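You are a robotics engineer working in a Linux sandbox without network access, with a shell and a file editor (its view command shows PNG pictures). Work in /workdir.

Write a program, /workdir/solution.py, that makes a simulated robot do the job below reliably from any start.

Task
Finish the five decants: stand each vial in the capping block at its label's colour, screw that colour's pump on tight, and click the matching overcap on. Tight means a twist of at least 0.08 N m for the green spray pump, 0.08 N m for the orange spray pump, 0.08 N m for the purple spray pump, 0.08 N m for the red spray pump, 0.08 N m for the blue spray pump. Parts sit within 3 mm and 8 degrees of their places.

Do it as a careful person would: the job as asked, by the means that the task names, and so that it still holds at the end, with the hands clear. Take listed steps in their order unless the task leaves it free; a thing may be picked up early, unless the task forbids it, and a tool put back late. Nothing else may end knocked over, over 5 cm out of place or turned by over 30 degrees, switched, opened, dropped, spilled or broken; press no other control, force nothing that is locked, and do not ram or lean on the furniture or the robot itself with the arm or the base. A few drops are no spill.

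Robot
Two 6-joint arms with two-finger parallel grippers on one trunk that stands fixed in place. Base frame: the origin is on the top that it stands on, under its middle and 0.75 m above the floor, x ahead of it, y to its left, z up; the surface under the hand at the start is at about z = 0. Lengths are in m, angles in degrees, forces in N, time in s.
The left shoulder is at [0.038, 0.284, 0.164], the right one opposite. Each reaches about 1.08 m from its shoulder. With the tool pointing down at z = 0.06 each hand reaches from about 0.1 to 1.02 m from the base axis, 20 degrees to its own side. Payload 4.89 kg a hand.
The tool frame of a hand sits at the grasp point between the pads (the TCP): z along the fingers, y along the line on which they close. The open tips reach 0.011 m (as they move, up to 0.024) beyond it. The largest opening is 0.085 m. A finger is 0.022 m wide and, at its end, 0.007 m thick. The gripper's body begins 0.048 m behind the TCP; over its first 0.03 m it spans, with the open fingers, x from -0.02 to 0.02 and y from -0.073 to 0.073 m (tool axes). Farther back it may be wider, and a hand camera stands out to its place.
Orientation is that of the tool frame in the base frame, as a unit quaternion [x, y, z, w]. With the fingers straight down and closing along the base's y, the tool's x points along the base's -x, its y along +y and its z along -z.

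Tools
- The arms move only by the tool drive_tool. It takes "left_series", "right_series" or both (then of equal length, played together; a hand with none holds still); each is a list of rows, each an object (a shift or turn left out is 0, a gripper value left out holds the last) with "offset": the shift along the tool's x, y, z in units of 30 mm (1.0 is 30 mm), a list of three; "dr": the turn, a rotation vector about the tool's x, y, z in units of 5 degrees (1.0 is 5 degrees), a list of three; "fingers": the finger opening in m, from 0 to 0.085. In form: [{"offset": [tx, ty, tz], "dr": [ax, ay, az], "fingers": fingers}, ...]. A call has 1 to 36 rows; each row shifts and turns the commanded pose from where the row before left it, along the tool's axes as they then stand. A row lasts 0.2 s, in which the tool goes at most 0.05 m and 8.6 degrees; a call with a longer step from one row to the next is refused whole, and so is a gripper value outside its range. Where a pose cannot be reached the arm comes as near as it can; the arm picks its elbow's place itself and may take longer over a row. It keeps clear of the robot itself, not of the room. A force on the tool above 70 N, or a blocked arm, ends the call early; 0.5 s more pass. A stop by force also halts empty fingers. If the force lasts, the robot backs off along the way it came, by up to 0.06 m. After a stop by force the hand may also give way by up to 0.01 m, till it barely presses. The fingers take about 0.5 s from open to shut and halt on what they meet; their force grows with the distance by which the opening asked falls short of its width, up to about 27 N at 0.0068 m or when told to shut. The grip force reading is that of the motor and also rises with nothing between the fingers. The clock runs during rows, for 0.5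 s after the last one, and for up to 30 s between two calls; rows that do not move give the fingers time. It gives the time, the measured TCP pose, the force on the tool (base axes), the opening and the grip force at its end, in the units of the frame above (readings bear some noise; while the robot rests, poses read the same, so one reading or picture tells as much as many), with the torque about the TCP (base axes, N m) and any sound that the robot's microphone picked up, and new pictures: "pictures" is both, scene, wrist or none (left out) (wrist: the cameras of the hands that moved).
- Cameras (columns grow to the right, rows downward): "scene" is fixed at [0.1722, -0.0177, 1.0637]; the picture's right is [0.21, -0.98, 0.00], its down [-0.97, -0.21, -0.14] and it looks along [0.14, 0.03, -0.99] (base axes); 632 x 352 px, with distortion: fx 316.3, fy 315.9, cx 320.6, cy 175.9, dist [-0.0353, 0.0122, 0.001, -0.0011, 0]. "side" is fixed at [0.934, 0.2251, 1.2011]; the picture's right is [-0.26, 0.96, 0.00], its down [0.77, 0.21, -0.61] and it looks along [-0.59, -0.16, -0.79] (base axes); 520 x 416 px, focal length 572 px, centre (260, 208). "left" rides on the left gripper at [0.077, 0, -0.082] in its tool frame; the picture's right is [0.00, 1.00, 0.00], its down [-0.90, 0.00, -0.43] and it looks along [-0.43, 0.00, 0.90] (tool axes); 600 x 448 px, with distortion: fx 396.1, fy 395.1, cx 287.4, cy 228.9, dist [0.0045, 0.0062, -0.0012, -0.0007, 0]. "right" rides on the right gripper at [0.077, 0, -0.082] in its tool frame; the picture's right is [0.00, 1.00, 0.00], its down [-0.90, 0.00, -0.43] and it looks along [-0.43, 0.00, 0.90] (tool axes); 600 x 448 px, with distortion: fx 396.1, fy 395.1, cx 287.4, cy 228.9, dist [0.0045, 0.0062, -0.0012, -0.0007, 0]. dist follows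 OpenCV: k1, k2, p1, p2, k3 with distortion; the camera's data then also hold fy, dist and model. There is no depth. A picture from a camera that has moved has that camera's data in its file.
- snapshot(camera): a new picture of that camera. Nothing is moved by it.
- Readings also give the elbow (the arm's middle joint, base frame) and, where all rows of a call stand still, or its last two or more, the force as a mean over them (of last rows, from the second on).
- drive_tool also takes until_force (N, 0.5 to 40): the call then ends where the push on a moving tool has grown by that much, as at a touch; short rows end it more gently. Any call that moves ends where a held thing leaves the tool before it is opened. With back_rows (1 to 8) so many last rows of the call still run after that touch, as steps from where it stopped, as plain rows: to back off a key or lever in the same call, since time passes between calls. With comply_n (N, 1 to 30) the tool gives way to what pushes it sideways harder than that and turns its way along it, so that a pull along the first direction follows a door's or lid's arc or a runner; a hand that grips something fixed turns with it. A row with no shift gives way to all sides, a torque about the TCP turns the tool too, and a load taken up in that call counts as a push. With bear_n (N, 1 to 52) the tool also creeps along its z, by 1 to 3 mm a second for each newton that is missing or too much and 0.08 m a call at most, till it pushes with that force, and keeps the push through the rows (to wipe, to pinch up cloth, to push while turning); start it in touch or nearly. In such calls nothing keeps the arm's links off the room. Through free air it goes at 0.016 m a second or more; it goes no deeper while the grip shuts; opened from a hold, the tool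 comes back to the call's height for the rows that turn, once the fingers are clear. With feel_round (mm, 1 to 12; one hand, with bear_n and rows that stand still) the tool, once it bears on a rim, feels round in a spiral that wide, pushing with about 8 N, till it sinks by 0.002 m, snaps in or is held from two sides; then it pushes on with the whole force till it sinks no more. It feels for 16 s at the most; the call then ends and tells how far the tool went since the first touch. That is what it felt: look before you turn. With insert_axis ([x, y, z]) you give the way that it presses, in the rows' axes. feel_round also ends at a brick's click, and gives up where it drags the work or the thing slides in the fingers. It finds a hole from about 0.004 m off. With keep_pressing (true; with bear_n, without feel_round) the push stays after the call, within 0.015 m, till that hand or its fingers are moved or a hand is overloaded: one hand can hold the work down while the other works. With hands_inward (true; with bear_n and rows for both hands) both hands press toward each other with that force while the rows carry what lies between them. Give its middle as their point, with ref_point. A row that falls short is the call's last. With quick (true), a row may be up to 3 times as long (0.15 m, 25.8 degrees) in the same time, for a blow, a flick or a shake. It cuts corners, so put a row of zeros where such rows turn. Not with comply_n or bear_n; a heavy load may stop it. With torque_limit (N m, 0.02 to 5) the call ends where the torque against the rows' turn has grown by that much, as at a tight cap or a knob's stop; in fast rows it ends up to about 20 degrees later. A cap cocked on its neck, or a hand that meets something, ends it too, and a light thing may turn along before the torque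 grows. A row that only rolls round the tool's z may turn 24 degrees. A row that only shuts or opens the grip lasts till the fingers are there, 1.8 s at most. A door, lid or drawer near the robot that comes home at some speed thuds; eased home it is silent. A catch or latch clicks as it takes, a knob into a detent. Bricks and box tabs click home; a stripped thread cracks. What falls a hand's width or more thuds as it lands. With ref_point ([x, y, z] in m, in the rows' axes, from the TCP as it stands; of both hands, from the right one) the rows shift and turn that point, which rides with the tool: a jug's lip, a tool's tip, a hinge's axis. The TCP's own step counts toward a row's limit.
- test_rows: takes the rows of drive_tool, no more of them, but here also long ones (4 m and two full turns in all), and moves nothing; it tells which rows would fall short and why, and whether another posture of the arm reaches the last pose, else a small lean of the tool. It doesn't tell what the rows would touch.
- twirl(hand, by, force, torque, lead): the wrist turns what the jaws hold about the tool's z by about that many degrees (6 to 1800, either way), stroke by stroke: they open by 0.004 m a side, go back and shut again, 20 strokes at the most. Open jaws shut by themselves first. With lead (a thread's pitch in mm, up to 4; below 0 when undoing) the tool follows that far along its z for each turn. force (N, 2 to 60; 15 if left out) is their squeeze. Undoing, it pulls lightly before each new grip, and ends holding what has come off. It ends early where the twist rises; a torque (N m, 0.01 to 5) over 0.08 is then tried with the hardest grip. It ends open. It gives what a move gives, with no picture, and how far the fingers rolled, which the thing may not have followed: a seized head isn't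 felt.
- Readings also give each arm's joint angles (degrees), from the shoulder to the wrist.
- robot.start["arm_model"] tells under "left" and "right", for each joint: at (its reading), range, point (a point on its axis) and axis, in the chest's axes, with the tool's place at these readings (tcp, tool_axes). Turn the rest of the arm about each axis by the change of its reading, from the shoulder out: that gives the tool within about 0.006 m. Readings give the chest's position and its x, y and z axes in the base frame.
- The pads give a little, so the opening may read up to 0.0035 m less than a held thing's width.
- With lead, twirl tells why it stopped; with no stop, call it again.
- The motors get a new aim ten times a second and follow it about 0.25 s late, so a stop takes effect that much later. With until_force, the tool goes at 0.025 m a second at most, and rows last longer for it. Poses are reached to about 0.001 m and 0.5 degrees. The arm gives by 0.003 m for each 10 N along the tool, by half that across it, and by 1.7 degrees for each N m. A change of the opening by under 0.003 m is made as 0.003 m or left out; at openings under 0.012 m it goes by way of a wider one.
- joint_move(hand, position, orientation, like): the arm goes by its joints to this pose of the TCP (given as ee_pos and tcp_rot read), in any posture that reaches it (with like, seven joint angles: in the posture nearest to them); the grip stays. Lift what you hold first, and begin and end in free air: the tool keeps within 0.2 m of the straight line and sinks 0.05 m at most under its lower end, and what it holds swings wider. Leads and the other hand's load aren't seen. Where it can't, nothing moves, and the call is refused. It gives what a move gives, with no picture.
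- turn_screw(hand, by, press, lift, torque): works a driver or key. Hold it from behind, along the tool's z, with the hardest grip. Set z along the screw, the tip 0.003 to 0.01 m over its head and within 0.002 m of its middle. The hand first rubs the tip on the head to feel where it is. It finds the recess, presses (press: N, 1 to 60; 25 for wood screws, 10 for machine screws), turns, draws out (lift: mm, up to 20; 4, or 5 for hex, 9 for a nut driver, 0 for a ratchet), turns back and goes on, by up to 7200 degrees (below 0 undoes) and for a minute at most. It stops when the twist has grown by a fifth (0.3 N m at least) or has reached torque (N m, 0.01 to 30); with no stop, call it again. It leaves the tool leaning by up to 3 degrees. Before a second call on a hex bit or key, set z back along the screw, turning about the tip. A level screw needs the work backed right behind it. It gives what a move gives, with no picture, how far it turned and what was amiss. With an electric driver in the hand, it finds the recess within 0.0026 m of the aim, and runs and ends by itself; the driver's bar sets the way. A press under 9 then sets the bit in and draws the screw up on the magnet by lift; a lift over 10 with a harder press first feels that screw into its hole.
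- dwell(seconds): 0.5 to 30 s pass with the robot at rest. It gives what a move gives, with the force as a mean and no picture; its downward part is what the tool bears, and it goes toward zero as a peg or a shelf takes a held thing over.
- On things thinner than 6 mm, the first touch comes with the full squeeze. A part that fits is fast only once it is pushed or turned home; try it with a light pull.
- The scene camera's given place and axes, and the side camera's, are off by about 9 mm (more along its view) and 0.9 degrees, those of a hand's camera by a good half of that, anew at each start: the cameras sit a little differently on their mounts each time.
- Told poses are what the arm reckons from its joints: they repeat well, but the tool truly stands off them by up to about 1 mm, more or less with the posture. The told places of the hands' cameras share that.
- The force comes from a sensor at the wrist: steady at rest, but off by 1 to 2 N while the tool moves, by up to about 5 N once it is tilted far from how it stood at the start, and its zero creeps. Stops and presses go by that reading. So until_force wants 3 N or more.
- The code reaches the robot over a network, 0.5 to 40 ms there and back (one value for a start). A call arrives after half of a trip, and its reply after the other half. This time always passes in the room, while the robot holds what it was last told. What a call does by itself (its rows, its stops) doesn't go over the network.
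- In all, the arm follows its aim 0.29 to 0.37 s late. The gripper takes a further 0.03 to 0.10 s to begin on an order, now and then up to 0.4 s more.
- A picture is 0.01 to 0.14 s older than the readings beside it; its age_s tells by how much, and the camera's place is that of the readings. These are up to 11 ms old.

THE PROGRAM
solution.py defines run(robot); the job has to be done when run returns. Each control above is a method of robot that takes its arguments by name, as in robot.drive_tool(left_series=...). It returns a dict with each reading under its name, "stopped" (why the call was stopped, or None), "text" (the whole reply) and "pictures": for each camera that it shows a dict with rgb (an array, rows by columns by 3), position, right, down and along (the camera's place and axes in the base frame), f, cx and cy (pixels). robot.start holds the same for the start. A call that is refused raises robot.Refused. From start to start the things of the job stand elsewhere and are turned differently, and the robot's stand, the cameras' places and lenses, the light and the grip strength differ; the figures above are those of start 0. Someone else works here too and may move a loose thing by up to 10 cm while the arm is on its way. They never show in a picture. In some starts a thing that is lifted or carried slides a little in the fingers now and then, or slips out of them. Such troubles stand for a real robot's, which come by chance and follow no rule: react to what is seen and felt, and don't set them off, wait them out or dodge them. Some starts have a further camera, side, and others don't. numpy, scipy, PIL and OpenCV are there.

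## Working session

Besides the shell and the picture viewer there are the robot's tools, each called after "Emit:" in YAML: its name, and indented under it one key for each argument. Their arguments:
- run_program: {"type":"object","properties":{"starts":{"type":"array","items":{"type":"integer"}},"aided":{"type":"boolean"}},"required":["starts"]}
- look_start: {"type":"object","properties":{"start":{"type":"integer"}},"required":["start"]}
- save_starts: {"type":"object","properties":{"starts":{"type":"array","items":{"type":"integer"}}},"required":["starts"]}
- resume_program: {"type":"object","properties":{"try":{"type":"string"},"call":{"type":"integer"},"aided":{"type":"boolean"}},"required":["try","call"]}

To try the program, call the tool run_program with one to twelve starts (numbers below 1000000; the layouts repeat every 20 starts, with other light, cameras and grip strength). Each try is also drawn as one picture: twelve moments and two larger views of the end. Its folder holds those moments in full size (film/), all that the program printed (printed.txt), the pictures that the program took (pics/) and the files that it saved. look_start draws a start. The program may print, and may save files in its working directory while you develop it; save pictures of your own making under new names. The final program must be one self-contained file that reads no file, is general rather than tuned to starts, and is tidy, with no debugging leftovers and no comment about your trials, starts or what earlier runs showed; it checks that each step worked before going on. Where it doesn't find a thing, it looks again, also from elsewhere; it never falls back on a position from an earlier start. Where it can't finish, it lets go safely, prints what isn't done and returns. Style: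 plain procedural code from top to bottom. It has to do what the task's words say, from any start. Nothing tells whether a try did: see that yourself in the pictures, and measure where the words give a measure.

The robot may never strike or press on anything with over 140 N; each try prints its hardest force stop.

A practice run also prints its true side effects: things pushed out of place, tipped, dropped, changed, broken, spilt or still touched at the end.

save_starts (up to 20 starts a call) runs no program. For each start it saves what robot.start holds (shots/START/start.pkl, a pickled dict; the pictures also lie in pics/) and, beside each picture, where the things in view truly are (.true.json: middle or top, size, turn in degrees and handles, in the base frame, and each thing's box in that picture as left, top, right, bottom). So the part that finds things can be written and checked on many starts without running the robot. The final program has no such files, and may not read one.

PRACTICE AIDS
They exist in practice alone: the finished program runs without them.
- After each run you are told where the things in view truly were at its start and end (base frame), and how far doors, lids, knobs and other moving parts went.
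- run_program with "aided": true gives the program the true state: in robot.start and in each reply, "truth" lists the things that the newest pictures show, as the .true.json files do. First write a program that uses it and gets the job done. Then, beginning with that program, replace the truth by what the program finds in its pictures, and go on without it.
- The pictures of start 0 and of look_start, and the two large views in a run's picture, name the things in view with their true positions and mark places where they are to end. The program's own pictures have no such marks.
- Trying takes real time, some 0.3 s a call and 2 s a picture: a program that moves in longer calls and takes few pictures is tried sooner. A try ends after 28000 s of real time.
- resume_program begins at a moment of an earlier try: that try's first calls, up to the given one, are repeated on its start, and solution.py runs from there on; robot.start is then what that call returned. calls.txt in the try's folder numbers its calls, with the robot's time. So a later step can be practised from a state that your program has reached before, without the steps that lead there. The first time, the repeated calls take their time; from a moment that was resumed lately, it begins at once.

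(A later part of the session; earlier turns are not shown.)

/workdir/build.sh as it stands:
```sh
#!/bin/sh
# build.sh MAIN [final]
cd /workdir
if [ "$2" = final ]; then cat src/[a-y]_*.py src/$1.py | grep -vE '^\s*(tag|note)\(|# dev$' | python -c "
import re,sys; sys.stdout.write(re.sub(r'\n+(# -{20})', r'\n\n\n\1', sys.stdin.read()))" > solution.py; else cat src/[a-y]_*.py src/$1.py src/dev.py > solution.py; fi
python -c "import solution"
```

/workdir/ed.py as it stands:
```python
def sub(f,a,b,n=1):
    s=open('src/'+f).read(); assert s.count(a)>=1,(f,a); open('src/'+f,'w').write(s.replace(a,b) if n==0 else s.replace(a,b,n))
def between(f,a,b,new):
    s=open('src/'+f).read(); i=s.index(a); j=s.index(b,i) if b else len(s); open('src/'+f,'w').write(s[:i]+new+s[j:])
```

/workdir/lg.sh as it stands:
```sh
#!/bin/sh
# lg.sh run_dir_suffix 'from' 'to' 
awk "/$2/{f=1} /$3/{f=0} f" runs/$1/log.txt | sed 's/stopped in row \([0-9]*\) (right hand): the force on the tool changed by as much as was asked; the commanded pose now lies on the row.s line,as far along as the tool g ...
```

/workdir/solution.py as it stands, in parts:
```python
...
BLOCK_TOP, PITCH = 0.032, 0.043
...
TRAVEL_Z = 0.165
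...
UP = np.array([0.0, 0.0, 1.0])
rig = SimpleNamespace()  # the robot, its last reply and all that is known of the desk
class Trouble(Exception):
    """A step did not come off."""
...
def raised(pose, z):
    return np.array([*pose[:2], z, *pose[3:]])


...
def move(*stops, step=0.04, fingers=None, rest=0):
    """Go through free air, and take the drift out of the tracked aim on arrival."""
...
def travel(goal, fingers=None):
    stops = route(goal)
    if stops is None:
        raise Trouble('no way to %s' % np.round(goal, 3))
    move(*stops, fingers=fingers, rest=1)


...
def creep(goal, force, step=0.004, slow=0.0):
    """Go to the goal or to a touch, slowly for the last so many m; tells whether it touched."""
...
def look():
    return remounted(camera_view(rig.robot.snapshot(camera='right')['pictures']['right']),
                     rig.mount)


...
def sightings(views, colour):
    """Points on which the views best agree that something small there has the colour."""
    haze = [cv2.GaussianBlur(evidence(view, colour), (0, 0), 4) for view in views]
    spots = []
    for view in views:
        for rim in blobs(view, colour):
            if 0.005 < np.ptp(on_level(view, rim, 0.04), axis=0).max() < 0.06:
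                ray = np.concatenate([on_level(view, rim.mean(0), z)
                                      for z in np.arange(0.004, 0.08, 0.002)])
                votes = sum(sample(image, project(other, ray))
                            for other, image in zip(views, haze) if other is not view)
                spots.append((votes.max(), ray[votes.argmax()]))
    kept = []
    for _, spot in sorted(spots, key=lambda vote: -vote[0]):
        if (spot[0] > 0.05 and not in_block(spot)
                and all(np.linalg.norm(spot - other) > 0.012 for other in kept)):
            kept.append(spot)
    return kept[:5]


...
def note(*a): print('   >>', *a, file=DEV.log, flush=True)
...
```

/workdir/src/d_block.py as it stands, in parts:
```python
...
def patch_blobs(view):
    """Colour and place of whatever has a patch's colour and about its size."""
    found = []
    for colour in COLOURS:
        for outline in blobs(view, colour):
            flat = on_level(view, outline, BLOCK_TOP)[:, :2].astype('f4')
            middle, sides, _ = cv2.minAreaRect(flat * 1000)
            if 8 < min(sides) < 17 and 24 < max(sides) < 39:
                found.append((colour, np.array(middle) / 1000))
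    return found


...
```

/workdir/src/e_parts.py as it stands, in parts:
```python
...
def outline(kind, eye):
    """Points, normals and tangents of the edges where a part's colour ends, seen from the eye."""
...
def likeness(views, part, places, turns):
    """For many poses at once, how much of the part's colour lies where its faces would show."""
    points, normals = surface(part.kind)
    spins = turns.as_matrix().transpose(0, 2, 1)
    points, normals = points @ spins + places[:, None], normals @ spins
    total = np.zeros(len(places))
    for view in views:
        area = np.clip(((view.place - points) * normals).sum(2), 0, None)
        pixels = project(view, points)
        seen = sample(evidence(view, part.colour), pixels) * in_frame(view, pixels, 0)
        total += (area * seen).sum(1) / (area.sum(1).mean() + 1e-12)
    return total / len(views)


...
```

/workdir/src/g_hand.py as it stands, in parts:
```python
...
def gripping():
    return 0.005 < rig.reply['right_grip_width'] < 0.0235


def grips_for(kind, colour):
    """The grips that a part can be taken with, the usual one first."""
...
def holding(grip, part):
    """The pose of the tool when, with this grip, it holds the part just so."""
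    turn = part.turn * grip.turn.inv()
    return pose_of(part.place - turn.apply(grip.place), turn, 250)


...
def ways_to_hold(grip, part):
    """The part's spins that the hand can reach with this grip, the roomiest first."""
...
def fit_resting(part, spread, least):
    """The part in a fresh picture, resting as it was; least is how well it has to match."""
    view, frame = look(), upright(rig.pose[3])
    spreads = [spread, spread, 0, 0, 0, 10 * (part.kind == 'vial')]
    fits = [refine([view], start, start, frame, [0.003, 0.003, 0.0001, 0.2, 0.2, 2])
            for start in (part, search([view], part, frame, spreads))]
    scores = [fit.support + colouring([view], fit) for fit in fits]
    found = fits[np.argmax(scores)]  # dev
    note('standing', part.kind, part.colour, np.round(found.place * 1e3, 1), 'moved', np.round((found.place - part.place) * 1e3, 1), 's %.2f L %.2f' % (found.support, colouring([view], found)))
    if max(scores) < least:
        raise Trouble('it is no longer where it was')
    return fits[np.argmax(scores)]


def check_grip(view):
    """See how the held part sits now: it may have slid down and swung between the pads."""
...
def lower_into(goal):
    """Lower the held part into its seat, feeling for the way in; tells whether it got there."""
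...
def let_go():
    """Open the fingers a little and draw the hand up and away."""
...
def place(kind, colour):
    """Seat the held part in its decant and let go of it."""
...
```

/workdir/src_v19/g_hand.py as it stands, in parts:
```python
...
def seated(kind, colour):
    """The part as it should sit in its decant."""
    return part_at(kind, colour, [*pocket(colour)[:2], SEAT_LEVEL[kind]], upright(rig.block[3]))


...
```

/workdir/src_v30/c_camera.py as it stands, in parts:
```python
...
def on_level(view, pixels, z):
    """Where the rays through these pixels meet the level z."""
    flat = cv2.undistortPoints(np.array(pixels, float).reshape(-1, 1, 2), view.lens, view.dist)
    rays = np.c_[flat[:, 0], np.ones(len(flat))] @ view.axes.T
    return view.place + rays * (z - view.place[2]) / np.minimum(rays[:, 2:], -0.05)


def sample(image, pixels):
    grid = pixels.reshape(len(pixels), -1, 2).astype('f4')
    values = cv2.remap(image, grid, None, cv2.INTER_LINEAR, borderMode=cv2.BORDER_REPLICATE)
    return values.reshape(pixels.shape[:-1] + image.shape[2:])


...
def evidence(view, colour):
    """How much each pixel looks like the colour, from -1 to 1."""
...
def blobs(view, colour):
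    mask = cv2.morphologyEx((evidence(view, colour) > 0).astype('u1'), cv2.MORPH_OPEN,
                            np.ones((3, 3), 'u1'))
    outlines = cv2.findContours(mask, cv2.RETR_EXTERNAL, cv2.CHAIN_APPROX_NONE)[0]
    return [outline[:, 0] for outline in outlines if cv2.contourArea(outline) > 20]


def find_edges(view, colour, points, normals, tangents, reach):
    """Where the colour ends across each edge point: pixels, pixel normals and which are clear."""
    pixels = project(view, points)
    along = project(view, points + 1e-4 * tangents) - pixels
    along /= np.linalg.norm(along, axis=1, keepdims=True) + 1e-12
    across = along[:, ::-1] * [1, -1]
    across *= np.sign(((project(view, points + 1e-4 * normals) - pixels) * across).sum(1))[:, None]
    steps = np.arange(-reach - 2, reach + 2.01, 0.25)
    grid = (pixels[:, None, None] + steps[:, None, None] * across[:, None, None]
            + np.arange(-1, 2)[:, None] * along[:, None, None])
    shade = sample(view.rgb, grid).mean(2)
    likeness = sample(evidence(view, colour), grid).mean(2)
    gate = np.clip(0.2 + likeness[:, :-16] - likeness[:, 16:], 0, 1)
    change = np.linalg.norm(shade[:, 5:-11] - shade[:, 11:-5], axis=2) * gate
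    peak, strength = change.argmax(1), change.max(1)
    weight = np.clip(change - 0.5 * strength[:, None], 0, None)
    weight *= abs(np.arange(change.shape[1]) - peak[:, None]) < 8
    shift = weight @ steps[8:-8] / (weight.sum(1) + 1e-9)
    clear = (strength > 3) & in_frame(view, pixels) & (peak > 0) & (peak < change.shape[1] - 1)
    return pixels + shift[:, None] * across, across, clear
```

```bash
cd /workdir && cp -r src src_v32 && python rep.py 32 | cut -c1-420; grep -c 'test ' runs/032_start130/log.txt; awk '/=====/{print} /test /{n++} /=====/{print n; n=0}' runs/032_start130/log.txt | paste - - | head -20
```

```text
## runs/032_start105
 Vg: <NOTE fake parts [-23. -43.   0.]> sta(s0.29,L-0.95) <TROUBLE it is no longer where it was> h18 FEEL h6 | Vo: h6 | Vp: SLID [-0. 0.1 -1.7] 2.2 [1.13 1.31 1.2 ] h18 FEEL h4 | Vr: <NOTE fake block [ 40. -63.   0. -18.]> <NOTE block moved [-39.6  62.7  -0.1  18. ]> SLID [ 0. -0.1 -1.8] 2.4 [0.95 1.29 1.12] h18 FEEL h4 | Vb: h6
 Pg: <NOTE fake parts [-41.  29.   0.]> sta(s0.09,L-0.98) <TROUBLE it is no longer where it was> h-1 r6:0.14 t372 | Po: h-0 r3:0.14 t360 | Pp: h5 FEEL h-0 r3:0.14 t366 | Pr: <NOTE fake block [-14. -64.   0.  -6.]> <NOTE block moved [13.3 63.4 -0.1  6. ]> h5 FEEL h-0 r2:0.13 t350 | Pb: h-0 r2:0.13 t356
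 Og: <NOTE fake parts [-17.  26.   0.]> sta(s0.13,L-0.33) <TROUBLE it is no longer where it was> h10 | Oo: h1 | Op: h10 | Or: <NOTE fake block [-25.  21.   0.  14.]> E18/57/6 <NOTE block moved [ 24.9 -20.8  -0.2 -14.1]> h10 | Ob: h11 <real time 768 cpu 98>
## runs/032_start113
 Vg: <NOTE fake parts [37. -1.  0.]> sta(s0.14,L-0.92) <TROUBLE it is no longer where it was> h6 | Vo: sta(s0.21,L-0.97) <TROUBLE it is no longer where it was> h19 FEEL h6 | Vp: h18 FEEL h6 | Vr: <NOTE fake block [ 22. -56.   0.  20.]> E24/64/10 <NOTE block moved [-22.1  56.2  -0.3 -20. ]> h6 | Vb: h6
 Pg: <NOTE fake parts [26.  9.  0.]> sta(s0.05,L-0.87) <TROUBLE it is no longer where it was> h4 FEEL h-1 r3:0.14 t363 | Po: h5 FEEL h-1 r3:0.13 t348 | Pp: h-0 r4:0.13 t359 | Pr: <NOTE fake block [-22.  38.   0. -10.]> E21/66/5 <NOTE block moved [ 21.5 -37.4  -0.1  10. ]> h-0 r3:0.13 t361 | Pb: h5 FEEL h0 r2:0.13 t351
 Og: <NOTE fake parts [25.  0.  0.]> sta(s0.07,L-0.33) <TROUBLE it is no longer where it was> h11 | Oo: h10 | Op: h0 | Or: <NOTE fake block [-22.  14.   0.   0.]> E37/78/9 <NOTE block moved [ 21.6 -14.2  -0.1  -0.1]> h1 | Ob: h10 tint 1.49 <real time 822 cpu 97>
## runs/032_start118
 Vg: <NOTE fake parts [-24. -59.   0.]> sta(s0.36,L-0.98) <TROUBLE it is no longer where it was> h6 | Vo: h21 FEEL h6 B[1.5, -0.6, -0.2, 0.2] | Vp: h6 | Vr: <NOTE fake block [-22.  -7.   0.  18.]> <NOTE block moved [ 22.    7.8   0.1 -18.3]> h6 | Vb: h19 FEEL h7
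 Pg: <NOTE fake parts [-36. -59.   0.]> sta(s0.06,L-0.26) <TROUBLE it is no longer where it was> h-1 r3:0.15 t357 | Po: h0 r2:0.14 t356 | Pp: h0 r3:0.13 t357 | Pr: <NOTE fake block [20. 36.  0. 13.]> <NOTE block moved [-20.7 -36.2  -0.  -13.2]> h4 FEEL h-1 r2:0.13 t356 | Pb: h-1 r3:0.13 t355
 Og: <NOTE fake parts [-54. -43.   0.]> sta(s0.00,L-0.99) <TROUBLE it is no longer where it was> SLID [-0. 0.1 2.2] 0.2 [1.36 1.05 1.06] h10 | Oo: h10 | Op: h10 | Or: <NOTE fake block [-55. -41.   0.   2.]> <NOTE block moved [54.6 41.4 -0.1 -1.8]> h1 | Ob: h10 <real time 796 cpu 103>
## runs/032_start124
 Vg: <NOTE fake parts [-18.  -3.   0.]> sta(s0.39,L-0.77) <TROUBLE it is no longer where it was> h6 | Vo: sta(s0.46,L0.07) h18 FEEL h5 | Vp: h6 | Vr: <NOTE fake block [-36. -67.   0. -10.]> E22/56/7 <NOTE block moved [36.3 66.9  0.2 10.1]> h5 | Vb: h18 FEEL h6
 Pg: <NOTE fake parts [ -3. -72.   0.]> sta(s0.93,L-0.99) <TROUBLE it is no longer where it was> h0 r8:0.13 t376 | Po: h6 FEEL h0 r2:0.14 t355 | Pp: h5 FEEL h0 r4:0.14 t359 | Pr: <NOTE fake block [ 15. -28.   0.  -2.]> <NOTE block moved [-15.2  27.1  -0.    1.7]> h5 FEEL h-2 r7:0.13 t367 | Pb: h5 FEEL h-0 r3:0.14 t359
 Og: <NOTE fake parts [-45.  -6.   0.]> sta(s0.11,L-0.99) <TROUBLE it is no longer where it was> h10 | Oo: h10 | Op: h1 | Or: <NOTE fake block [ -2. -42.   0.  -9.]> E12/43/3 <NOTE block moved [ 2.1 41.4 -0.   8.6]> h10 | Ob: h10 <real time 830 cpu 95>
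## runs/032_start130
 Vg: <NOTE fake parts [ 39. -46.   0.]> sta(s0.32,L-0.95) <TROUBLE it is no longer where it was> h20 FEEL h6 | Vo: h6 | Vp: h6 | Vr: <NOTE fake block [52.  9.  0.  0.]> E21/49/6 <NOTE block moved [-51.6  -9.7   0.1  -0.2]> h6 | Vb: h7
 Pg: <NOTE fake parts [-25.  76.   0.]> sta(s0.15,L-0.96) <TROUBLE it is no longer where it was> h-1 r5:0.13 t373 | Po: sta(s0.16,L-0.96) <TROUBLE it is no longer where it was> h-0 r3:0.13 t356 | Pp: h-0 r8:0.15 t380 | Pr: <NOTE fake block [19. 30.  0. 17.]> E29/70/6 <NOTE block moved [-18.8 -30.1  -0.2 -16.9]> h-0 r8:0.15 t379 | Pb: h-0 r4:0.13 t369
 Og: <NOTE fake parts [-29. -65.   0.]> sta(s0.13,L-0.99) <TROUBLE it is no longer where it was> h10 | Oo: h0 | Op: h10 | Or: <NOTE fake block [  9. -27.   0.  15.]> E15/46/5 <NOTE block moved [ -8.9  26.1   0.3 -15.4]> h10 | Ob: h10 <real time 750 cpu 121>
## runs/032_start141
 Vg: <NOTE fake parts [ -5. -42.   0.]> sta(s0.36,L-0.95) <TROUBLE it is no longer where it was> h7 | Vo: h6 | Vp: h7 | Vr: <NOTE fake block [21. 35.  0.  4.]> <NOTE block moved [-20.6 -35.1  -0.7  -4.4]> h6 | Vb: h6
 Pg: <NOTE fake parts [-29. -61.   0.]> sta(s0.07,L-0.97) <TROUBLE it is no longer where it was> h-0 r6:0.13 t370 | Po: h4 FEEL h-1 r2:0.14 t358 | Pp: h0 r3:0.16 t358 | Pr: <NOTE fake block [ 11. -46.   0.   5.]> <NOTE block moved [-11.   46.   -0.6  -5.1]> h5 FEEL h-0 r3:0.13 t357 | Pb: h5 FEEL h-0 r3:0.13 t362
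 Og: <NOTE fake parts [59.  7.  0.]> sta(s0.06,L-0.93) <TROUBLE it is no longer where it was> h10 | Oo: h10 | Op: h0 | Or: <NOTE fake block [-20. -24.   0.   4.]> <NOTE block moved [20.4 24.5 -0.3 -4.4]> h1 | Ob: h10 <real time 709 cpu 91>
466
   >> ===== vial green	4
   >> ===== vial orange	4
   >> ===== vial purple	0
   >> ===== vial red	0
   >> ===== vial blue	0
   >> ===== pump green	0
   >> ===== pump orange	0
   >> ===== pump purple	0
   >> ===== pump red	0
   >> ===== pump blue	0
   >> ===== overcap green	0
   >> ===== overcap orange	323
   >> ===== overcap purple	0
   >> ===== overcap red	135
   >> ===== overcap blue	0
```

```bash
cd /workdir && ./lg.sh 032_start124 '===== vial orange' '===== vial purple' 170 | grep -E 'pic|grip|height|stand|grasp'; python off.py 3 1 - 32.124:hover_vial_orange,held_vial_orange,over_vial_orange
```

```text
#118 pic hover vial orange
   >> standing vial orange [189.4 267.2   6. ] moved [ 7.2  7.5 -0. ] s 0.46 L 0.07
#122 pic held vial orange
   >> standing vial orange [190.  267.5   6. ] moved [ 0.5  0.3 -0. ] s 0.75 L 0.69
   >> grasp [0.1 0.6 0.9]
#128 pic over vial orange
   >> grip [0.  0.1 0.7] 1.7 [1.42 1.13 1.13]
   >> height 18.5
   >> height 5.3
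#141 pic after vial orange
```

View /workdir/v/a.png

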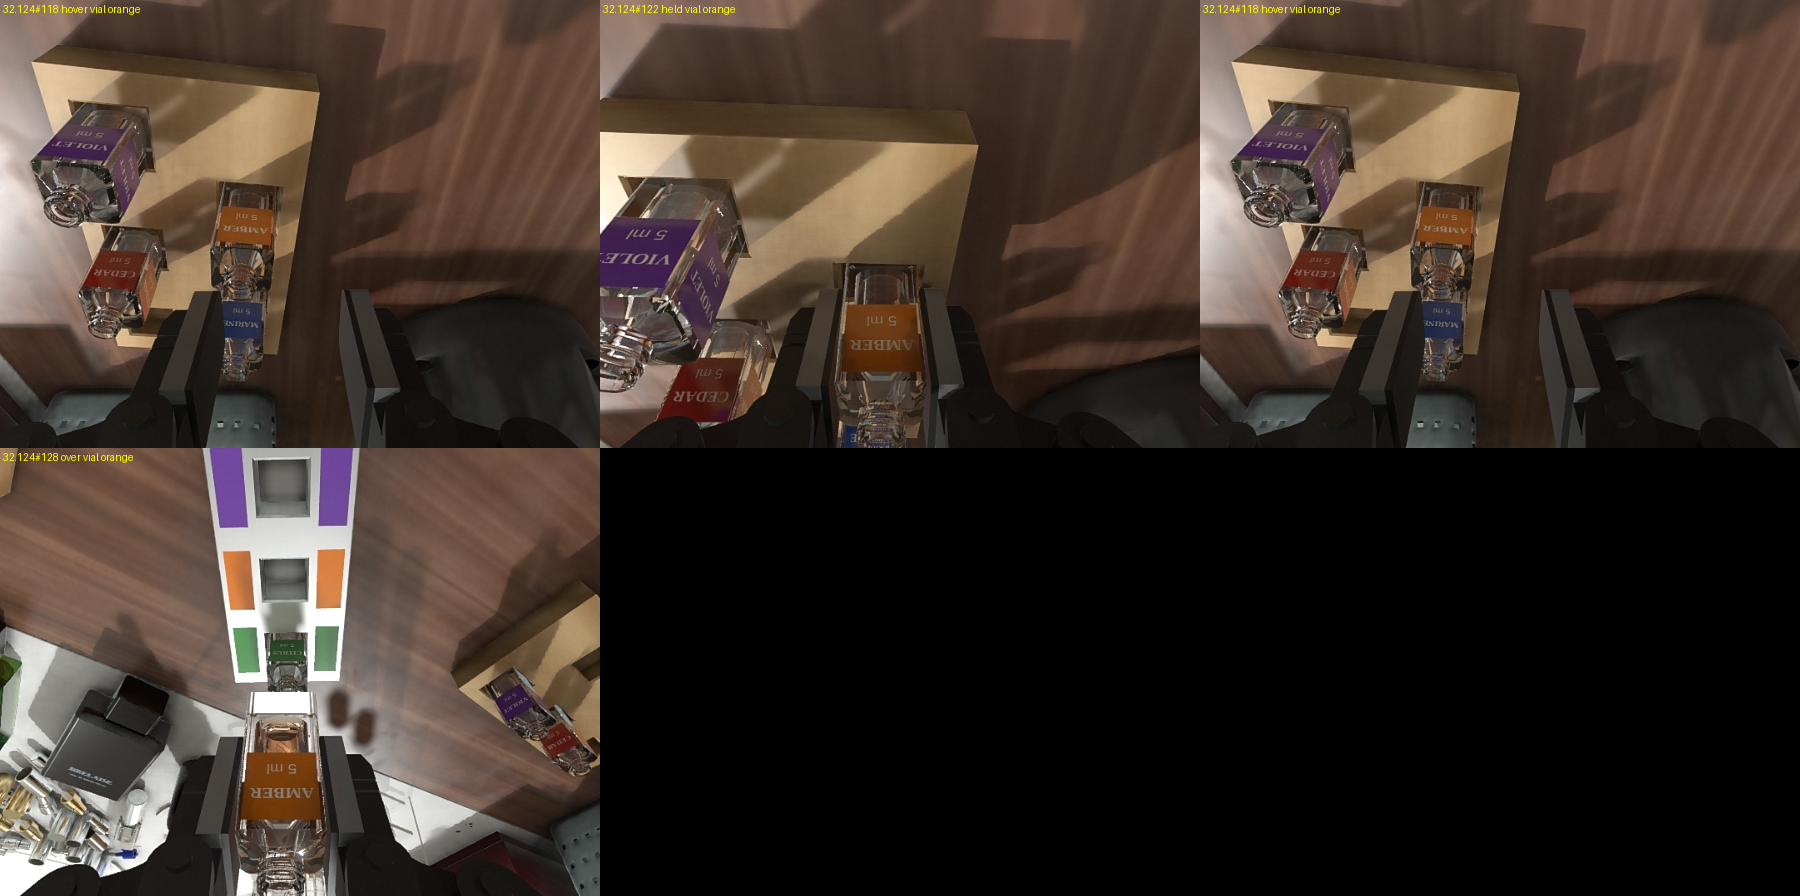

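```bash
cd /workdir && python - <<'E'
from ed import *
sub('g_hand.py',"    found = fits[np.argmax(scores)]  # dev\n    note('standing'","    found = fits[np.argmax(scores)]\n    note('standing'")
sub('g_hand.py',"""    if max(scores) < least:
        raise Trouble('it is no longer where it was')
    return fits[np.argmax(scores)]
""","""    if max(scores) < least or np.linalg.norm(found.place - part.place) > 0.006:
        raise Trouble('it is no longer where it was')
    return found
""")
E
./build.sh z_main final; wc solution.py; sed -n 690,1110p solution.py
```

```text
 1114  6143 49292 solution.py
        if (spot[0] > 0.05 and not in_block(spot)
                and all(np.linalg.norm(spot - other) > 0.012 for other in kept)):
            kept.append(spot)
    return kept[:5]


def standing_near(views, kind, colour, spot):
    """The part upright near the spot, on a level where it can rest, or None."""
    level = upright(0)
    guess = part_at(kind, colour, spot - coloured_middle(kind), level)
    found = search(views, guess, level, [0.014, 0.014, 0.014, 0, 0, 45 * (kind == 'vial')])
    found = refine(views, found, found, level, [0.003, 0.003, 0.003, 0.3, 0.3, 10])
    rest = min(REST_LEVELS[kind], key=lambda z: abs(z - found.place[2]))
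    if abs(rest - found.place[2]) > 0.004:
        return None
    prior = part_at(kind, colour, [*found.place[:2], rest], found.turn)
    return refine(views, prior, prior, level, [0.003, 0.003, 0.0001, 0.2, 0.2, 10])


def leaning_near(views, kind, colour, spot):
    """The part leaning near the spot, or None."""
    level = upright(0)
    guess = part_at(kind, colour, spot - coloured_middle(kind), level)
    found = search(views, guess, level, [0.014, 0.014, 0.014, 45, 45, 45 * (kind == 'vial')],
                   tries=3000)
    found = search(views, found, level, [0.003, 0.003, 0.003, 12, 12, 12])
    found = refine(views, found, found, level, [0.003, 0.003, 0.003, 10, 10, 10])
    others = [rig.loose.get((other, colour)) or seated(other, colour) for other in GRASPS]
    apart = min(np.linalg.norm(middle_of(other) - middle_of(found)) for other in others)
    return found if apart > 0.007 and lean(found) < MOST_LEAN else None


def identify(views, kind, colour, fits):
    """The part as the views best bear it out, or None."""
    found = [fit(views, kind, colour, spot) for spot in sightings(views, colour) for fit in fits]
    found = [part for part in found if part and part.support > 0.5 and colouring(views, part) > 0.1]
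    return max(found, key=lambda part: part.support - 0.1 * (lean(part) > 4), default=None)


def look_round(y, tilt):
    """Views of the stretch of desk about y, from as many sides as the hand gets to."""
    target = np.array([WORK_X, np.clip(y, *WORK_Y), 0.04])
    views = []
    for yaw in (180, 225, 270, 315) if rig.pose[3] < 250 else (315, 270, 225, 180):
        with suppress(Trouble):
            travel(viewpoint(target, yaw, tilt, 0.27), fingers=0.085)
            views.append(look())
    return views


def survey(wanted, stretches, fits):
    """Look round one stretch after another until the wanted parts are known.

    Their fellows are noted anew as well, since a holder is moved with all that is in it.
    """
    tilt = SURVEY_TILT[wanted[0][0]]
    for y in stretches:
        missing = [name for name in wanted if name not in rig.loose]
        if not missing:
            return
        fellows = [name for name in rig.loose if SURVEY_TILT[name[0]] == tilt]
        views = look_round(y, tilt)
        for name in (fellows + missing) * (len(views) > 1):
            part = identify(views, *name, fits if name in missing else [standing_near])
            if part:
                rig.loose[name] = part


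def desk_stretches(kind):
    """Where along the desk to look for a kind of part, the likeliest place first."""
    side = 1 if kind == 'vial' else -1
    return [rig.block[1] + side * offset for offset in (0.23, 0.13, 0.33, 0.0, -0.15, -0.3)]


def find_again(kind, colour):
    """Find a part that is no longer as it was: under the hand first, then anywhere."""
    rig.loose.pop((kind, colour), None)
    survey([(kind, colour)], [rig.pose[1]] + desk_stretches(kind), [standing_near, leaning_near])


# ---------------------------------------------------------------- picking and placing

def in_tool(part):
    """A grip: the part's pose in the tool frame."""
    place, turn = tool_frame()
    back = turn.inv()
    return part_at(part.kind, part.colour, back.apply(part.place - place), back * part.turn)


def in_hand(grip):
    place, turn = tool_frame()
    return part_at(grip.kind, grip.colour, place + turn.apply(grip.place), turn * grip.turn)


def gripping():
    return 0.005 < rig.reply['right_grip_width'] < 0.0235


def grips_for(kind, colour):
    """The grips that a part can be taken with, the usual one first."""
    height, tilt, _ = GRASPS[kind]
    grips = []
    for extra in (0, 8, -8, 15, -15):
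        turn = attitude([0, 0, 0, 0, tilt + extra, 0]).inv()
        pinched = turn.apply(UP * (height + 1.5e-4 * abs(extra)))
        grips.append(part_at(kind, colour, UP * PINCH - pinched, turn))
    return grips


def holding(grip, part):
    """The pose of the tool when, with this grip, it holds the part just so."""
    turn = part.turn * grip.turn.inv()
    return pose_of(part.place - turn.apply(grip.place), turn, 250)


def spins(part):
    """The part in all the ways that it can be turned about its axis and be the same."""
    return [part_at(part.kind, part.colour, part.place, part.turn * upright(angle))
            for angle in range(0, 360, 90 if part.kind == 'vial' else 15)]


def neighbours(part):
    placed = [seated(kind, colour) for kind, colour in rig.placed if colour != part.colour]
    return placed + [other for name, other in rig.loose.items() if name != (part.kind, part.colour)]


def overhang(pose):
    """How far the hand stands out beyond the job's own things, where anything may be."""
    x, y, z = (pose[:3] + attitude(pose).apply(HAND_CORNERS)).T
    front, right, left = rig.bounds
    return (max(x.max() - front, 0) + max(right - y.min(), y.max() - left, 0)
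            + 3 * max(0.08 - z.min(), 0))


def awkwardness(pose, part):
    """A measure, in m, of how near the hand would come to other things; the less the better."""
    reach = GRASPS[part.kind][2] / 2 + 0.016
    gap = 0.006
    for other in neighbours(part):
        if abs(middle_of(other)[2] - middle_of(part)[2]) < 0.022:
            x, y, _ = abs(attitude(pose).inv().apply(middle_of(other) - pose[:3]))
            gap = min(gap, np.hypot(max(x - 0.011, 0), max(y - reach, 0)) - RADIUS[other.kind])
    return overhang(pose) - 3 * gap + abs(pose[3] - 235) * 5e-5


def ways_to_hold(grip, part):
    """The part's spins that the hand can reach with this grip, the roomiest first."""
    for spin in sorted(spins(part), key=lambda spin: awkwardness(holding(grip, spin), part)):
        pose = holding(grip, spin)
        clear = shifted(pose, spin.turn.apply(UP) * 0.05)
        stops = route(clear)
        if stops and reachable(stops + [pose]):
            yield spin


def fit_resting(part, spread, least):
    """The part in a fresh picture, resting as it was; least is how well it has to match."""
    view, frame = look(), upright(rig.pose[3])
    spreads = [spread, spread, 0, 0, 0, 10 * (part.kind == 'vial')]
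    fits = [refine([view], start, start, frame, [0.003, 0.003, 0.0001, 0.2, 0.2, 2])
            for start in (part, search([view], part, frame, spreads))]
    scores = [fit.support + colouring([view], fit) for fit in fits]
    found = fits[np.argmax(scores)]
    if max(scores) < least or np.linalg.norm(found.place - part.place) > 0.006:
        raise Trouble('it is no longer where it was')
    return found


def check_grip(view):
    """See how the held part sits now: it may have slid down and swung between the pads."""
    if not gripping():
        raise Trouble('it slipped out of the fingers')
    prior, frame = in_hand(rig.taken), upright(rig.pose[3])
    lower = part_at(prior.kind, prior.colour, prior.place - UP * 0.013, prior.turn)
    starts = [prior] + [search([view], lower, frame, [0.0005, 0.0005, 0.02, 0, swing, 0])
                        for swing in (0, 15)]
    fits = [refine([view], start, prior, frame, [5e-5, 5e-4, 0.02, 0.5, 15, 0.5])
            for start in starts]
    scores = [fit.support + 0.5 * colouring([view], fit) + 0.3 * (fit is fits[0]) for fit in fits]
    found = fits[np.argmax(scores)]
    slide = middle_of(found) - middle_of(prior)
    swing = np.degrees((found.turn * prior.turn.inv()).magnitude())
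    if max(scores) < 0.5 or (np.linalg.norm(slide) < 0.0016 and swing < 6):
        found = prior
    elif swing < 3.5:
        found = part_at(prior.kind, prior.colour, prior.place + slide, prior.turn)
    rig.grip = in_tool(found)


def pick(kind, colour):
    """Take the part from where it is known to be and draw it clear."""
    grip, part = next(((grip, spin) for grip in grips_for(kind, colour)
                       if any(ways_to_hold(grip, seated(kind, colour)))
                       for spin in ways_to_hold(grip, rig.loose[kind, colour])), (None, None))
    if part is None:
        raise Trouble('it is out of reach')
    axis = part.turn.apply(UP)
    travel(shifted(holding(grip, part), axis * 0.05), fingers=GRASPS[kind][2])
    part = fit_resting(part, 0.008, 0.5)
    move(shifted(holding(grip, part), axis * 0.05))
    if creep(holding(grip, part), 4, 0.005):
        if rig.pose[2] > holding(grip, part)[2] + 0.008:
            raise Trouble('the fingers met something on the way down')
        move(shifted(rig.pose, axis * 0.002))
    rig.loose[kind, colour] = part
    if abs(set_fingers(0.0) - WIDTH[kind]) > 0.0018:
        raise Trouble('the fingers did not close on it')
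    rig.grip = rig.taken = in_tool(fit_resting(part, 0.002, 0.2))
    move(shifted(rig.pose, axis * ENTRY[kind]), step=0.01)


def look_over(kind, colour, grips, z):
    """Look from above the part's seat, with the hand turned as the first grip that suits needs."""
    def stance():
        for grip in grips:
            for spin in ways_to_hold(grip, seated(kind, colour)):
                return raised(holding(grip, spin), z)
        raise Trouble('its place is out of reach')

    return watch_block(stance)


def lower_into(goal):
    """Lower the held part into its seat, feeling for the way in; tells whether it got there."""
    there = holding(rig.grip, goal)
    move(shifted(there, UP * (ENTRY[goal.kind] + 0.02)), step=0.02, rest=1)
    line = there
    for feels_left in (2, 1, 0):
        touched = creep(raised(line, there[2] - 0.008), 3.5, 0.005, slow=0.018)
        if not gripping():
            raise Trouble('it slipped out of the fingers')
        if not touched:
            break
        if rig.pose[2] - there[2] < SEAT_TOLERANCE[goal.kind]:
            return True
        if feels_left:
            drive([], rest=2, bear_n=5, feel_round=3,
                  insert_axis=tool_frame()[1].inv().apply(-UP).tolist())
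            line = rig.pose
            move(shifted(line, UP * 0.002))
    return False


def let_go():
    """Open the fingers a little and draw the hand up and away."""
    if rig.reply['right_grip_width'] < 0.033:
        set_fingers(rig.reply['right_grip_width'] + 0.010)
    rig.grip = None
    move(shifted(rig.pose, UP * 0.025), step=0.015)
    move(raised(rig.pose, max(rig.pose[2], 0.14)), rest=1)


def place(kind, colour):
    """Seat the held part in its decant and let go of it."""
    for _ in range(3):
        check_grip(look_over(kind, colour, [rig.grip], TRAVEL_Z))
        goal = min(spins(seated(kind, colour)),
                   key=lambda spin: (spin.turn * in_hand(rig.grip).turn.inv()).magnitude())
        if lower_into(goal):
            return let_go()
        move(shifted(rig.pose, UP * ENTRY[kind]), step=0.01)
    raise Trouble('it does not go in')


def shows_in_place(kind, colour):
    """Whether a strong colour shows where the faces of the seated part should be."""
    view = look_over(kind, colour, grips_for(kind, colour), 0.14)
    part = seated(kind, colour)
    points, normals = (part.turn.apply(vectors) for vectors in surface(kind))
    area = np.clip(((view.place - part.place - points) * normals).sum(1), 0, None)
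    tint = area @ tints(sample(view.rgb, project(view, part.place + points))) / area.sum()
    return np.linalg.norm(tint - rig.cast) > LEAST_TINT[kind]


def back_off():
    """After a step that went wrong, put back what is held and get up into free air."""
    take_reading(rig.reply)
    if rig.grip and gripping():
        home = rig.loose[rig.grip.kind, rig.grip.colour]
        with suppress(Trouble):
            travel(raised(holding(rig.grip, home), TRAVEL_Z))
            check_grip(look())
            if lower_into(home):
                return let_go()
        if gripping():
            creep(raised(rig.pose, 0.04), 3.5)
    let_go()


# ---------------------------------------------------------------- screwing and clicking

def over_axis(colour, z, yaw):
    return np.array([*pocket(colour)[:2], z, yaw, 0, 0])


def room_to_turn(colour, z, sweeps):
    """The yaws between which the hand can turn over the pocket with the most room."""
    def cost(middle):
        yaws = middle + np.linspace(-0.5, 0.5, 7) * sweep
        return max(overhang(over_axis(colour, z, yaw)) for yaw in yaws) + abs(middle - 235) * 5e-5

    for sweep in sweeps:
        for middle in sorted(range(130, 380, 20), key=cost):
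            first, last = (over_axis(colour, z, middle + side * sweep / 2) for side in (1, -1))
            stops = route(raised(first, 0.14))
            if stops and reachable(stops + [first, last]):
                return first[3], last[3]
    raise Trouble('the hand has no room over the pocket')


def twist():
    return rig.reply['right_wrist_torque'][2]


def stroke(colour, z, last):
    """Grip the pump and turn it toward the last yaw; gives the greatest twist that it held."""
    zero, held = twist(), 0
    if abs(set_fingers(0.0) - WIDTH['pump']) > 0.003:
        raise Trouble('the fingers did not close on the pump')
    if drive(way(rig.pose, [over_axis(colour, z, last + 12)]), torque_limit=SNUG)['stopped']:
        while held < WELL_TIGHT and rig.pose[3] > last + 4:
            drive([rig.pose - [0, 0, 0, 4, 0, 0]], rest=3)
            held = max(held, twist() - zero)
    return held


def screw_on(colour):
    """Turn the pump clockwise, stroke by stroke, until the wrist feels it tight."""
    z = SEAT_LEVEL['pump'] + GRASPS['pump'][0] + PINCH - 0.0005
    first, last = room_to_turn(colour, z, (140, 105, 70))
    watch_block(lambda: over_axis(colour, 0.14, first), GRASPS['pump'][2])
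    move(over_axis(colour, 0.12, first))
    if creep(over_axis(colour, z, first), 5, 0.005):
        raise Trouble('the fingers met something beside the pump')
    turned, twists = 0, np.zeros(1)
    while turned < 1000 and max(twists) < WELL_TIGHT and sum(twists > TIGHT) < 2:
        move(over_axis(colour, z, first), rest=3)
        twists = np.append(twists, stroke(colour, z - 0.0015, last))
        turned += first - rig.pose[3]
        set_fingers(0.021)
    move(raised(rig.pose, 0.14), step=0.02)
    if max(twists) < TIGHT:
        raise Trouble('the pump does not come tight')


def rattle(colour, yaw):
    """Nudge an overcap that has caught on the pump's collar to and fro, so that it drops."""
    move(over_axis(colour, 0.14, yaw), fingers=WIDTH['overcap'] + 0.006, rest=3)
    around = over_axis(colour, SEAT_LEVEL['overcap'] + 0.030, yaw)
    creep(around, 4)
    for side in (1, -1, 1, 0):
        creep(raised(shifted(around, heading(yaw + 90) * side * 0.0045), rig.pose[2]), 4, 0.001)


def click_on(colour):
    """Press the overcap home with the shut fingers; it has to be heard to snap."""
    home = SEAT_LEVEL['overcap'] + SECTIONS['overcap'][-1][2] + FINGERTIPS
    yaws = room_to_turn(colour, home - 0.02, (90, 45, 0))
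    for yaw, force in zip(yaws * 3, (25, 25, 32, 32, 40, 40)):
        travel(over_axis(colour, 0.14, yaw))
        set_fingers(0.0)
        move(over_axis(colour, home + 0.016, yaw))
        creep(raised(rig.pose, home - 0.003), 3, 0.003)
        proud = tool_frame()[0][2] - home
        if proud < -0.0015:
            raise Trouble('the overcap is not on the pump')
        if proud > 0.005:
            rattle(colour, yaw)
        else:
            creep(raised(rig.pose, home - 0.016), force, 0.001)
        move(raised(rig.pose, 0.14), step=0.02)
        if rig.snapped:
            return
    raise Trouble('the overcap does not click on')


# ---------------------------------------------------------------- the job

def take_stock():
    """Find all the parts, and note how far the job's own things reach."""
    for kinds in (('pump', 'overcap'), ('vial',)):
        survey(list(product(kinds, COLOURS)), desk_stretches(kinds[0]), [standing_near])
    x, y, _ = np.array([part.place for part in rig.loose.values()] + [*map(pocket, COLOURS)]).T
    rig.bounds = x.max() + 0.04, y.min() - 0.02, y.max() + 0.02


def fit_on(kind, colour, fasten):
    """Fetch a part, seat it in its decant and fasten it; whenever it is lost, find it anew."""
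    rig.snapped = False
    for tries_left in (4, 3, 2, 1, 0):
        try:
            if (kind, colour) in rig.loose:
                pick(kind, colour)
                place(kind, colour)
                del rig.loose[kind, colour]
            if not shows_in_place(kind, colour):
                raise Trouble('it does not show in its place')
            if fasten:
                fasten(colour)
            return rig.placed.append((kind, colour))
        except (Trouble, rig.robot.Refused) as trouble:
            print('%s %s: %s' % (colour, kind, trouble))
            back_off()
            if tries_left:
                find_again(kind, colour)


def run(robot):
    rig.robot, rig.loose, rig.placed, rig.grip, rig.snapped = robot, {}, [], None, False
    take_reading(robot.start)
    try:
        make_room()
        calibrate()
        take_stock()
        for kind, below, fasten in (('vial', None, None), ('pump', 'vial', screw_on),
                                    ('overcap', 'pump', click_on)):
            for colour in COLOURS:
                if below is None or (below, colour) in rig.placed:
                    fit_on(kind, colour, fasten)
        travel(viewpoint(rig.block[:3], 230, -10, 0.3), fingers=0.085)
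    except (Trouble, robot.Refused) as trouble:
```

```bash
cd /workdir && python - <<'E'
from ed import *
between('g_hand.py','def pick(kind, colour):','    axis = part.turn.apply(UP)','''def choose_grip(kind, colour):
    """The first grip that serves both where the part is and where it goes, and the part's spin."""
    for grip in grips_for(kind, colour):
        if any(ways_to_hold(grip, seated(kind, colour))):
            for spin in ways_to_hold(grip, rig.loose[kind, colour]):
                return grip, spin
    raise Trouble('it is out of reach')


def pick(kind, colour):
    """Take the part from where it is known to be and draw it clear."""
    grip, part = choose_grip(kind, colour)
''')
sub('g_hand.py',"""        if lower_into(goal):
            return let_go()
        move(""","""        if lower_into(goal):
            let_go()
            return
        move(""")
between('g_hand.py',"        home = rig.loose[rig.grip.kind, rig.grip.colour]",None,'''        home, returned = rig.loose[rig.grip.kind, rig.grip.colour], False
        with suppress(Trouble, rig.robot.Refused):
            travel(raised(holding(rig.grip, home), TRAVEL_Z))
            check_grip(look())
            returned = lower_into(home)
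        if gripping() and not returned:
            creep(raised(rig.pose, 0.04), 3.5)
    let_go()
''')
sub('g_hand.py','''    """See how the held part sits now: it may have slid down and swung between the pads."""
''','''    """See how the held part sits now: it may have slid down and swung between the pads.

    Glare can make a wrong pose match, so a slid one has to match clearly better than the old one.
    """
''')
sub('z_main.py',"            return rig.placed.append((kind, colour))\n","            rig.placed.append((kind, colour))\n            return\n")
E
./build.sh z_main final; awk 'length>100{print FILENAME": "FNR": "length": "$0}' solution.py; python - <<'E'
import ast,re
src=open('/workdir/solution.py').read(); t=ast.parse(src)
names=[n.name for n in t.body if isinstance(n,(ast.FunctionDef,ast.ClassDef))]
for n in t.body:
    if isinstance(n,ast.Assign): names+=[x.id for x in ast.walk(n.targets[0]) if isinstance(x,ast.Name)]
    if isinstance(n,(ast.Import,ast.ImportFrom)): names+=[(a.asname or a.name) for a in n.names]
used=[x.id for x in ast.walk(t) if isinstance(x,ast.Name) and isinstance(x.ctx,ast.Load)]
print('unused',[n for n in names if n not in used])
for f in ast.walk(t):
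    if isinstance(f,ast.FunctionDef):
        st={x.id for x in ast.walk(f) if isinstance(x,ast.Name) and isinstance(x.ctx,ast.Store)}|{a.arg for a in f.args.args}
        ld={x.id for x in ast.walk(f) if isinstance(x,ast.Name) and isinstance(x.ctx,ast.Load)}
        if st-ld-{'_'}: print(f.name,'unused local',st-ld)
        if st&set(names): print(f.name,'shadows',st&set(names))
import builtins
allst={x.id for x in ast.walk(t) if isinstance(x,ast.Name) and isinstance(x.ctx,ast.Store)}|{a.arg for f in ast.walk(t) if isinstance(f,ast.arguments) for a in f.args+[f.vararg,f.kwarg] if a}|{f.name for f in ast.walk(t) if isinstance(f,ast.FunctionDef)}|set(names)|set(dir(builtins))|{'trouble'}
print('undefined',set(used)-allst)
print(re.findall(r'#.*',src))
E
```

```text
unused ['run']
pose_of shadows {'place'}
rows_through shadows {'place'}
move shadows {'place'}
camera_view shadows {'place'}
blobs shadows {'outline'}
find_edges shadows {'likeness'}
patch_blobs shadows {'outline'}
part_at shadows {'place'}
likeness shadows {'spins'}
refine shadows {'place'}
in_tool shadows {'place'}
in_hand shadows {'place'}
errors shadows {'place'}
undefined set()
['# Each colour is a region bounded by lines p * log(R/G) + q * log(G/B) > r.', "# The parts, measured up from a vial's foot, a pump's collar and an overcap's rim.", '# half width, lower and upper edge', '# radius, from, to', '# The levels at which loose parts stand: on the desk, in the rack, the block or the tray.', '# as the fingers read it', '# How each is taken: height of the pinch on it, tilt of the hand and opening of the fingers.', '# The level at which each sits in its decant, and how far above a seat it is clear of it.', '# A part that stops within this height of its seat is on its way in and can be let go.', "# Twists in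 N m as the wrist reads them; the margin over 0.08 covers the sensor's drift.", "# How strong a seated part's colour has to show, and the tilt of the hand that looks for it.", '# degrees; a part that leans more cannot be stood up again', '# the strip of desk that the camera is aimed at', '# The capping block: a row of pockets with a coloured patch on either side of each.', '# Place along the block, yaw, tilt and distance of each view that the camera is calibrated from.', '# beyond the TCP: the shut tips, and the spot that grips', "# The low outer corners of the camera and of the gripper's body, in the tool frame.", '# the robot, its last reply and all that is known of the desk', '# ---------------------------------------------------------------- moving', '# ---------------------------------------------------------------- the hand camera', '# ---------------------------------------------------------------- the capping block', '# ---------------------------------------------------------------- vials, pumps and overcaps', '# ---------------------------------------------------------------- finding the parts', '# ---------------------------------------------------------------- picking and placing', '# ---------------------------------------------------------------- screwing and clicking', '# ---------------------------------------------------------------- the job']
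```

```bash
cd /workdir && python - <<'E'
from ed import *
sub('g_hand.py','def place(kind, colour):','def put_in(kind, colour):')
sub('z_main.py','                place(kind, colour)','                put_in(kind, colour)')
sub('c_camera.py',"""    outlines = cv2.findContours(mask, cv2.RETR_EXTERNAL, cv2.CHAIN_APPROX_NONE)[0]
    return [outline[:, 0] for outline in outlines if cv2.contourArea(outline) > 20]""","""    rims = cv2.findContours(mask, cv2.RETR_EXTERNAL, cv2.CHAIN_APPROX_NONE)[0]
    return [rim[:, 0] for rim in rims if cv2.contourArea(rim) > 20]""")
sub('c_camera.py',"""    likeness = sample(evidence(view, colour), grid).mean(2)
    gate = np.clip(0.2 + likeness[:, :-16] - likeness[:, 16:], 0, 1)""","""    coloured = sample(evidence(view, colour), grid).mean(2)
    gate = np.clip(0.2 + coloured[:, :-16] - coloured[:, 16:], 0, 1)""")
sub('d_block.py',"""        for outline in blobs(view, colour):
            flat = on_level(view, outline, BLOCK_TOP)""","""        for rim in blobs(view, colour):
            flat = on_level(view, rim, BLOCK_TOP)""")
sub('e_parts.py',"""    spins = turns.as_matrix().transpose(0, 2, 1)
    points, normals = points @ spins + places[:, None], normals @ spins""","""    matrices = turns.as_matrix().transpose(0, 2, 1)
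    points, normals = points @ matrices + places[:, None], normals @ matrices""")
E
./build.sh z_main final; grep -n "place(" solution.py; cp -r src src_v33; cp solution.py final_v33.py; md5sum solution.py; tail -12 solution.py
```

```text
963:def shows_in_place(kind, colour):
1093:            if not shows_in_place(kind, colour):
660b989f1e569d595cc74eeebf4dcbaf  solution.py
        take_stock()
        for kind, below, fasten in (('vial', None, None), ('pump', 'vial', screw_on),
                                    ('overcap', 'pump', click_on)):
            for colour in COLOURS:
                if below is None or (below, colour) in rig.placed:
                    fit_on(kind, colour, fasten)
        travel(viewpoint(rig.block[:3], 230, -10, 0.3), fingers=0.085)
    except (Trouble, robot.Refused) as trouble:
        print('Stopped:', trouble)
    undone = ['%s %s' % (colour, kind) for colour in COLOURS for kind in GRASPS
              if (kind, colour) not in rig.placed]
    print('Not done: ' + ', '.join(undone) if undone else 'All five decants are finished.')
```

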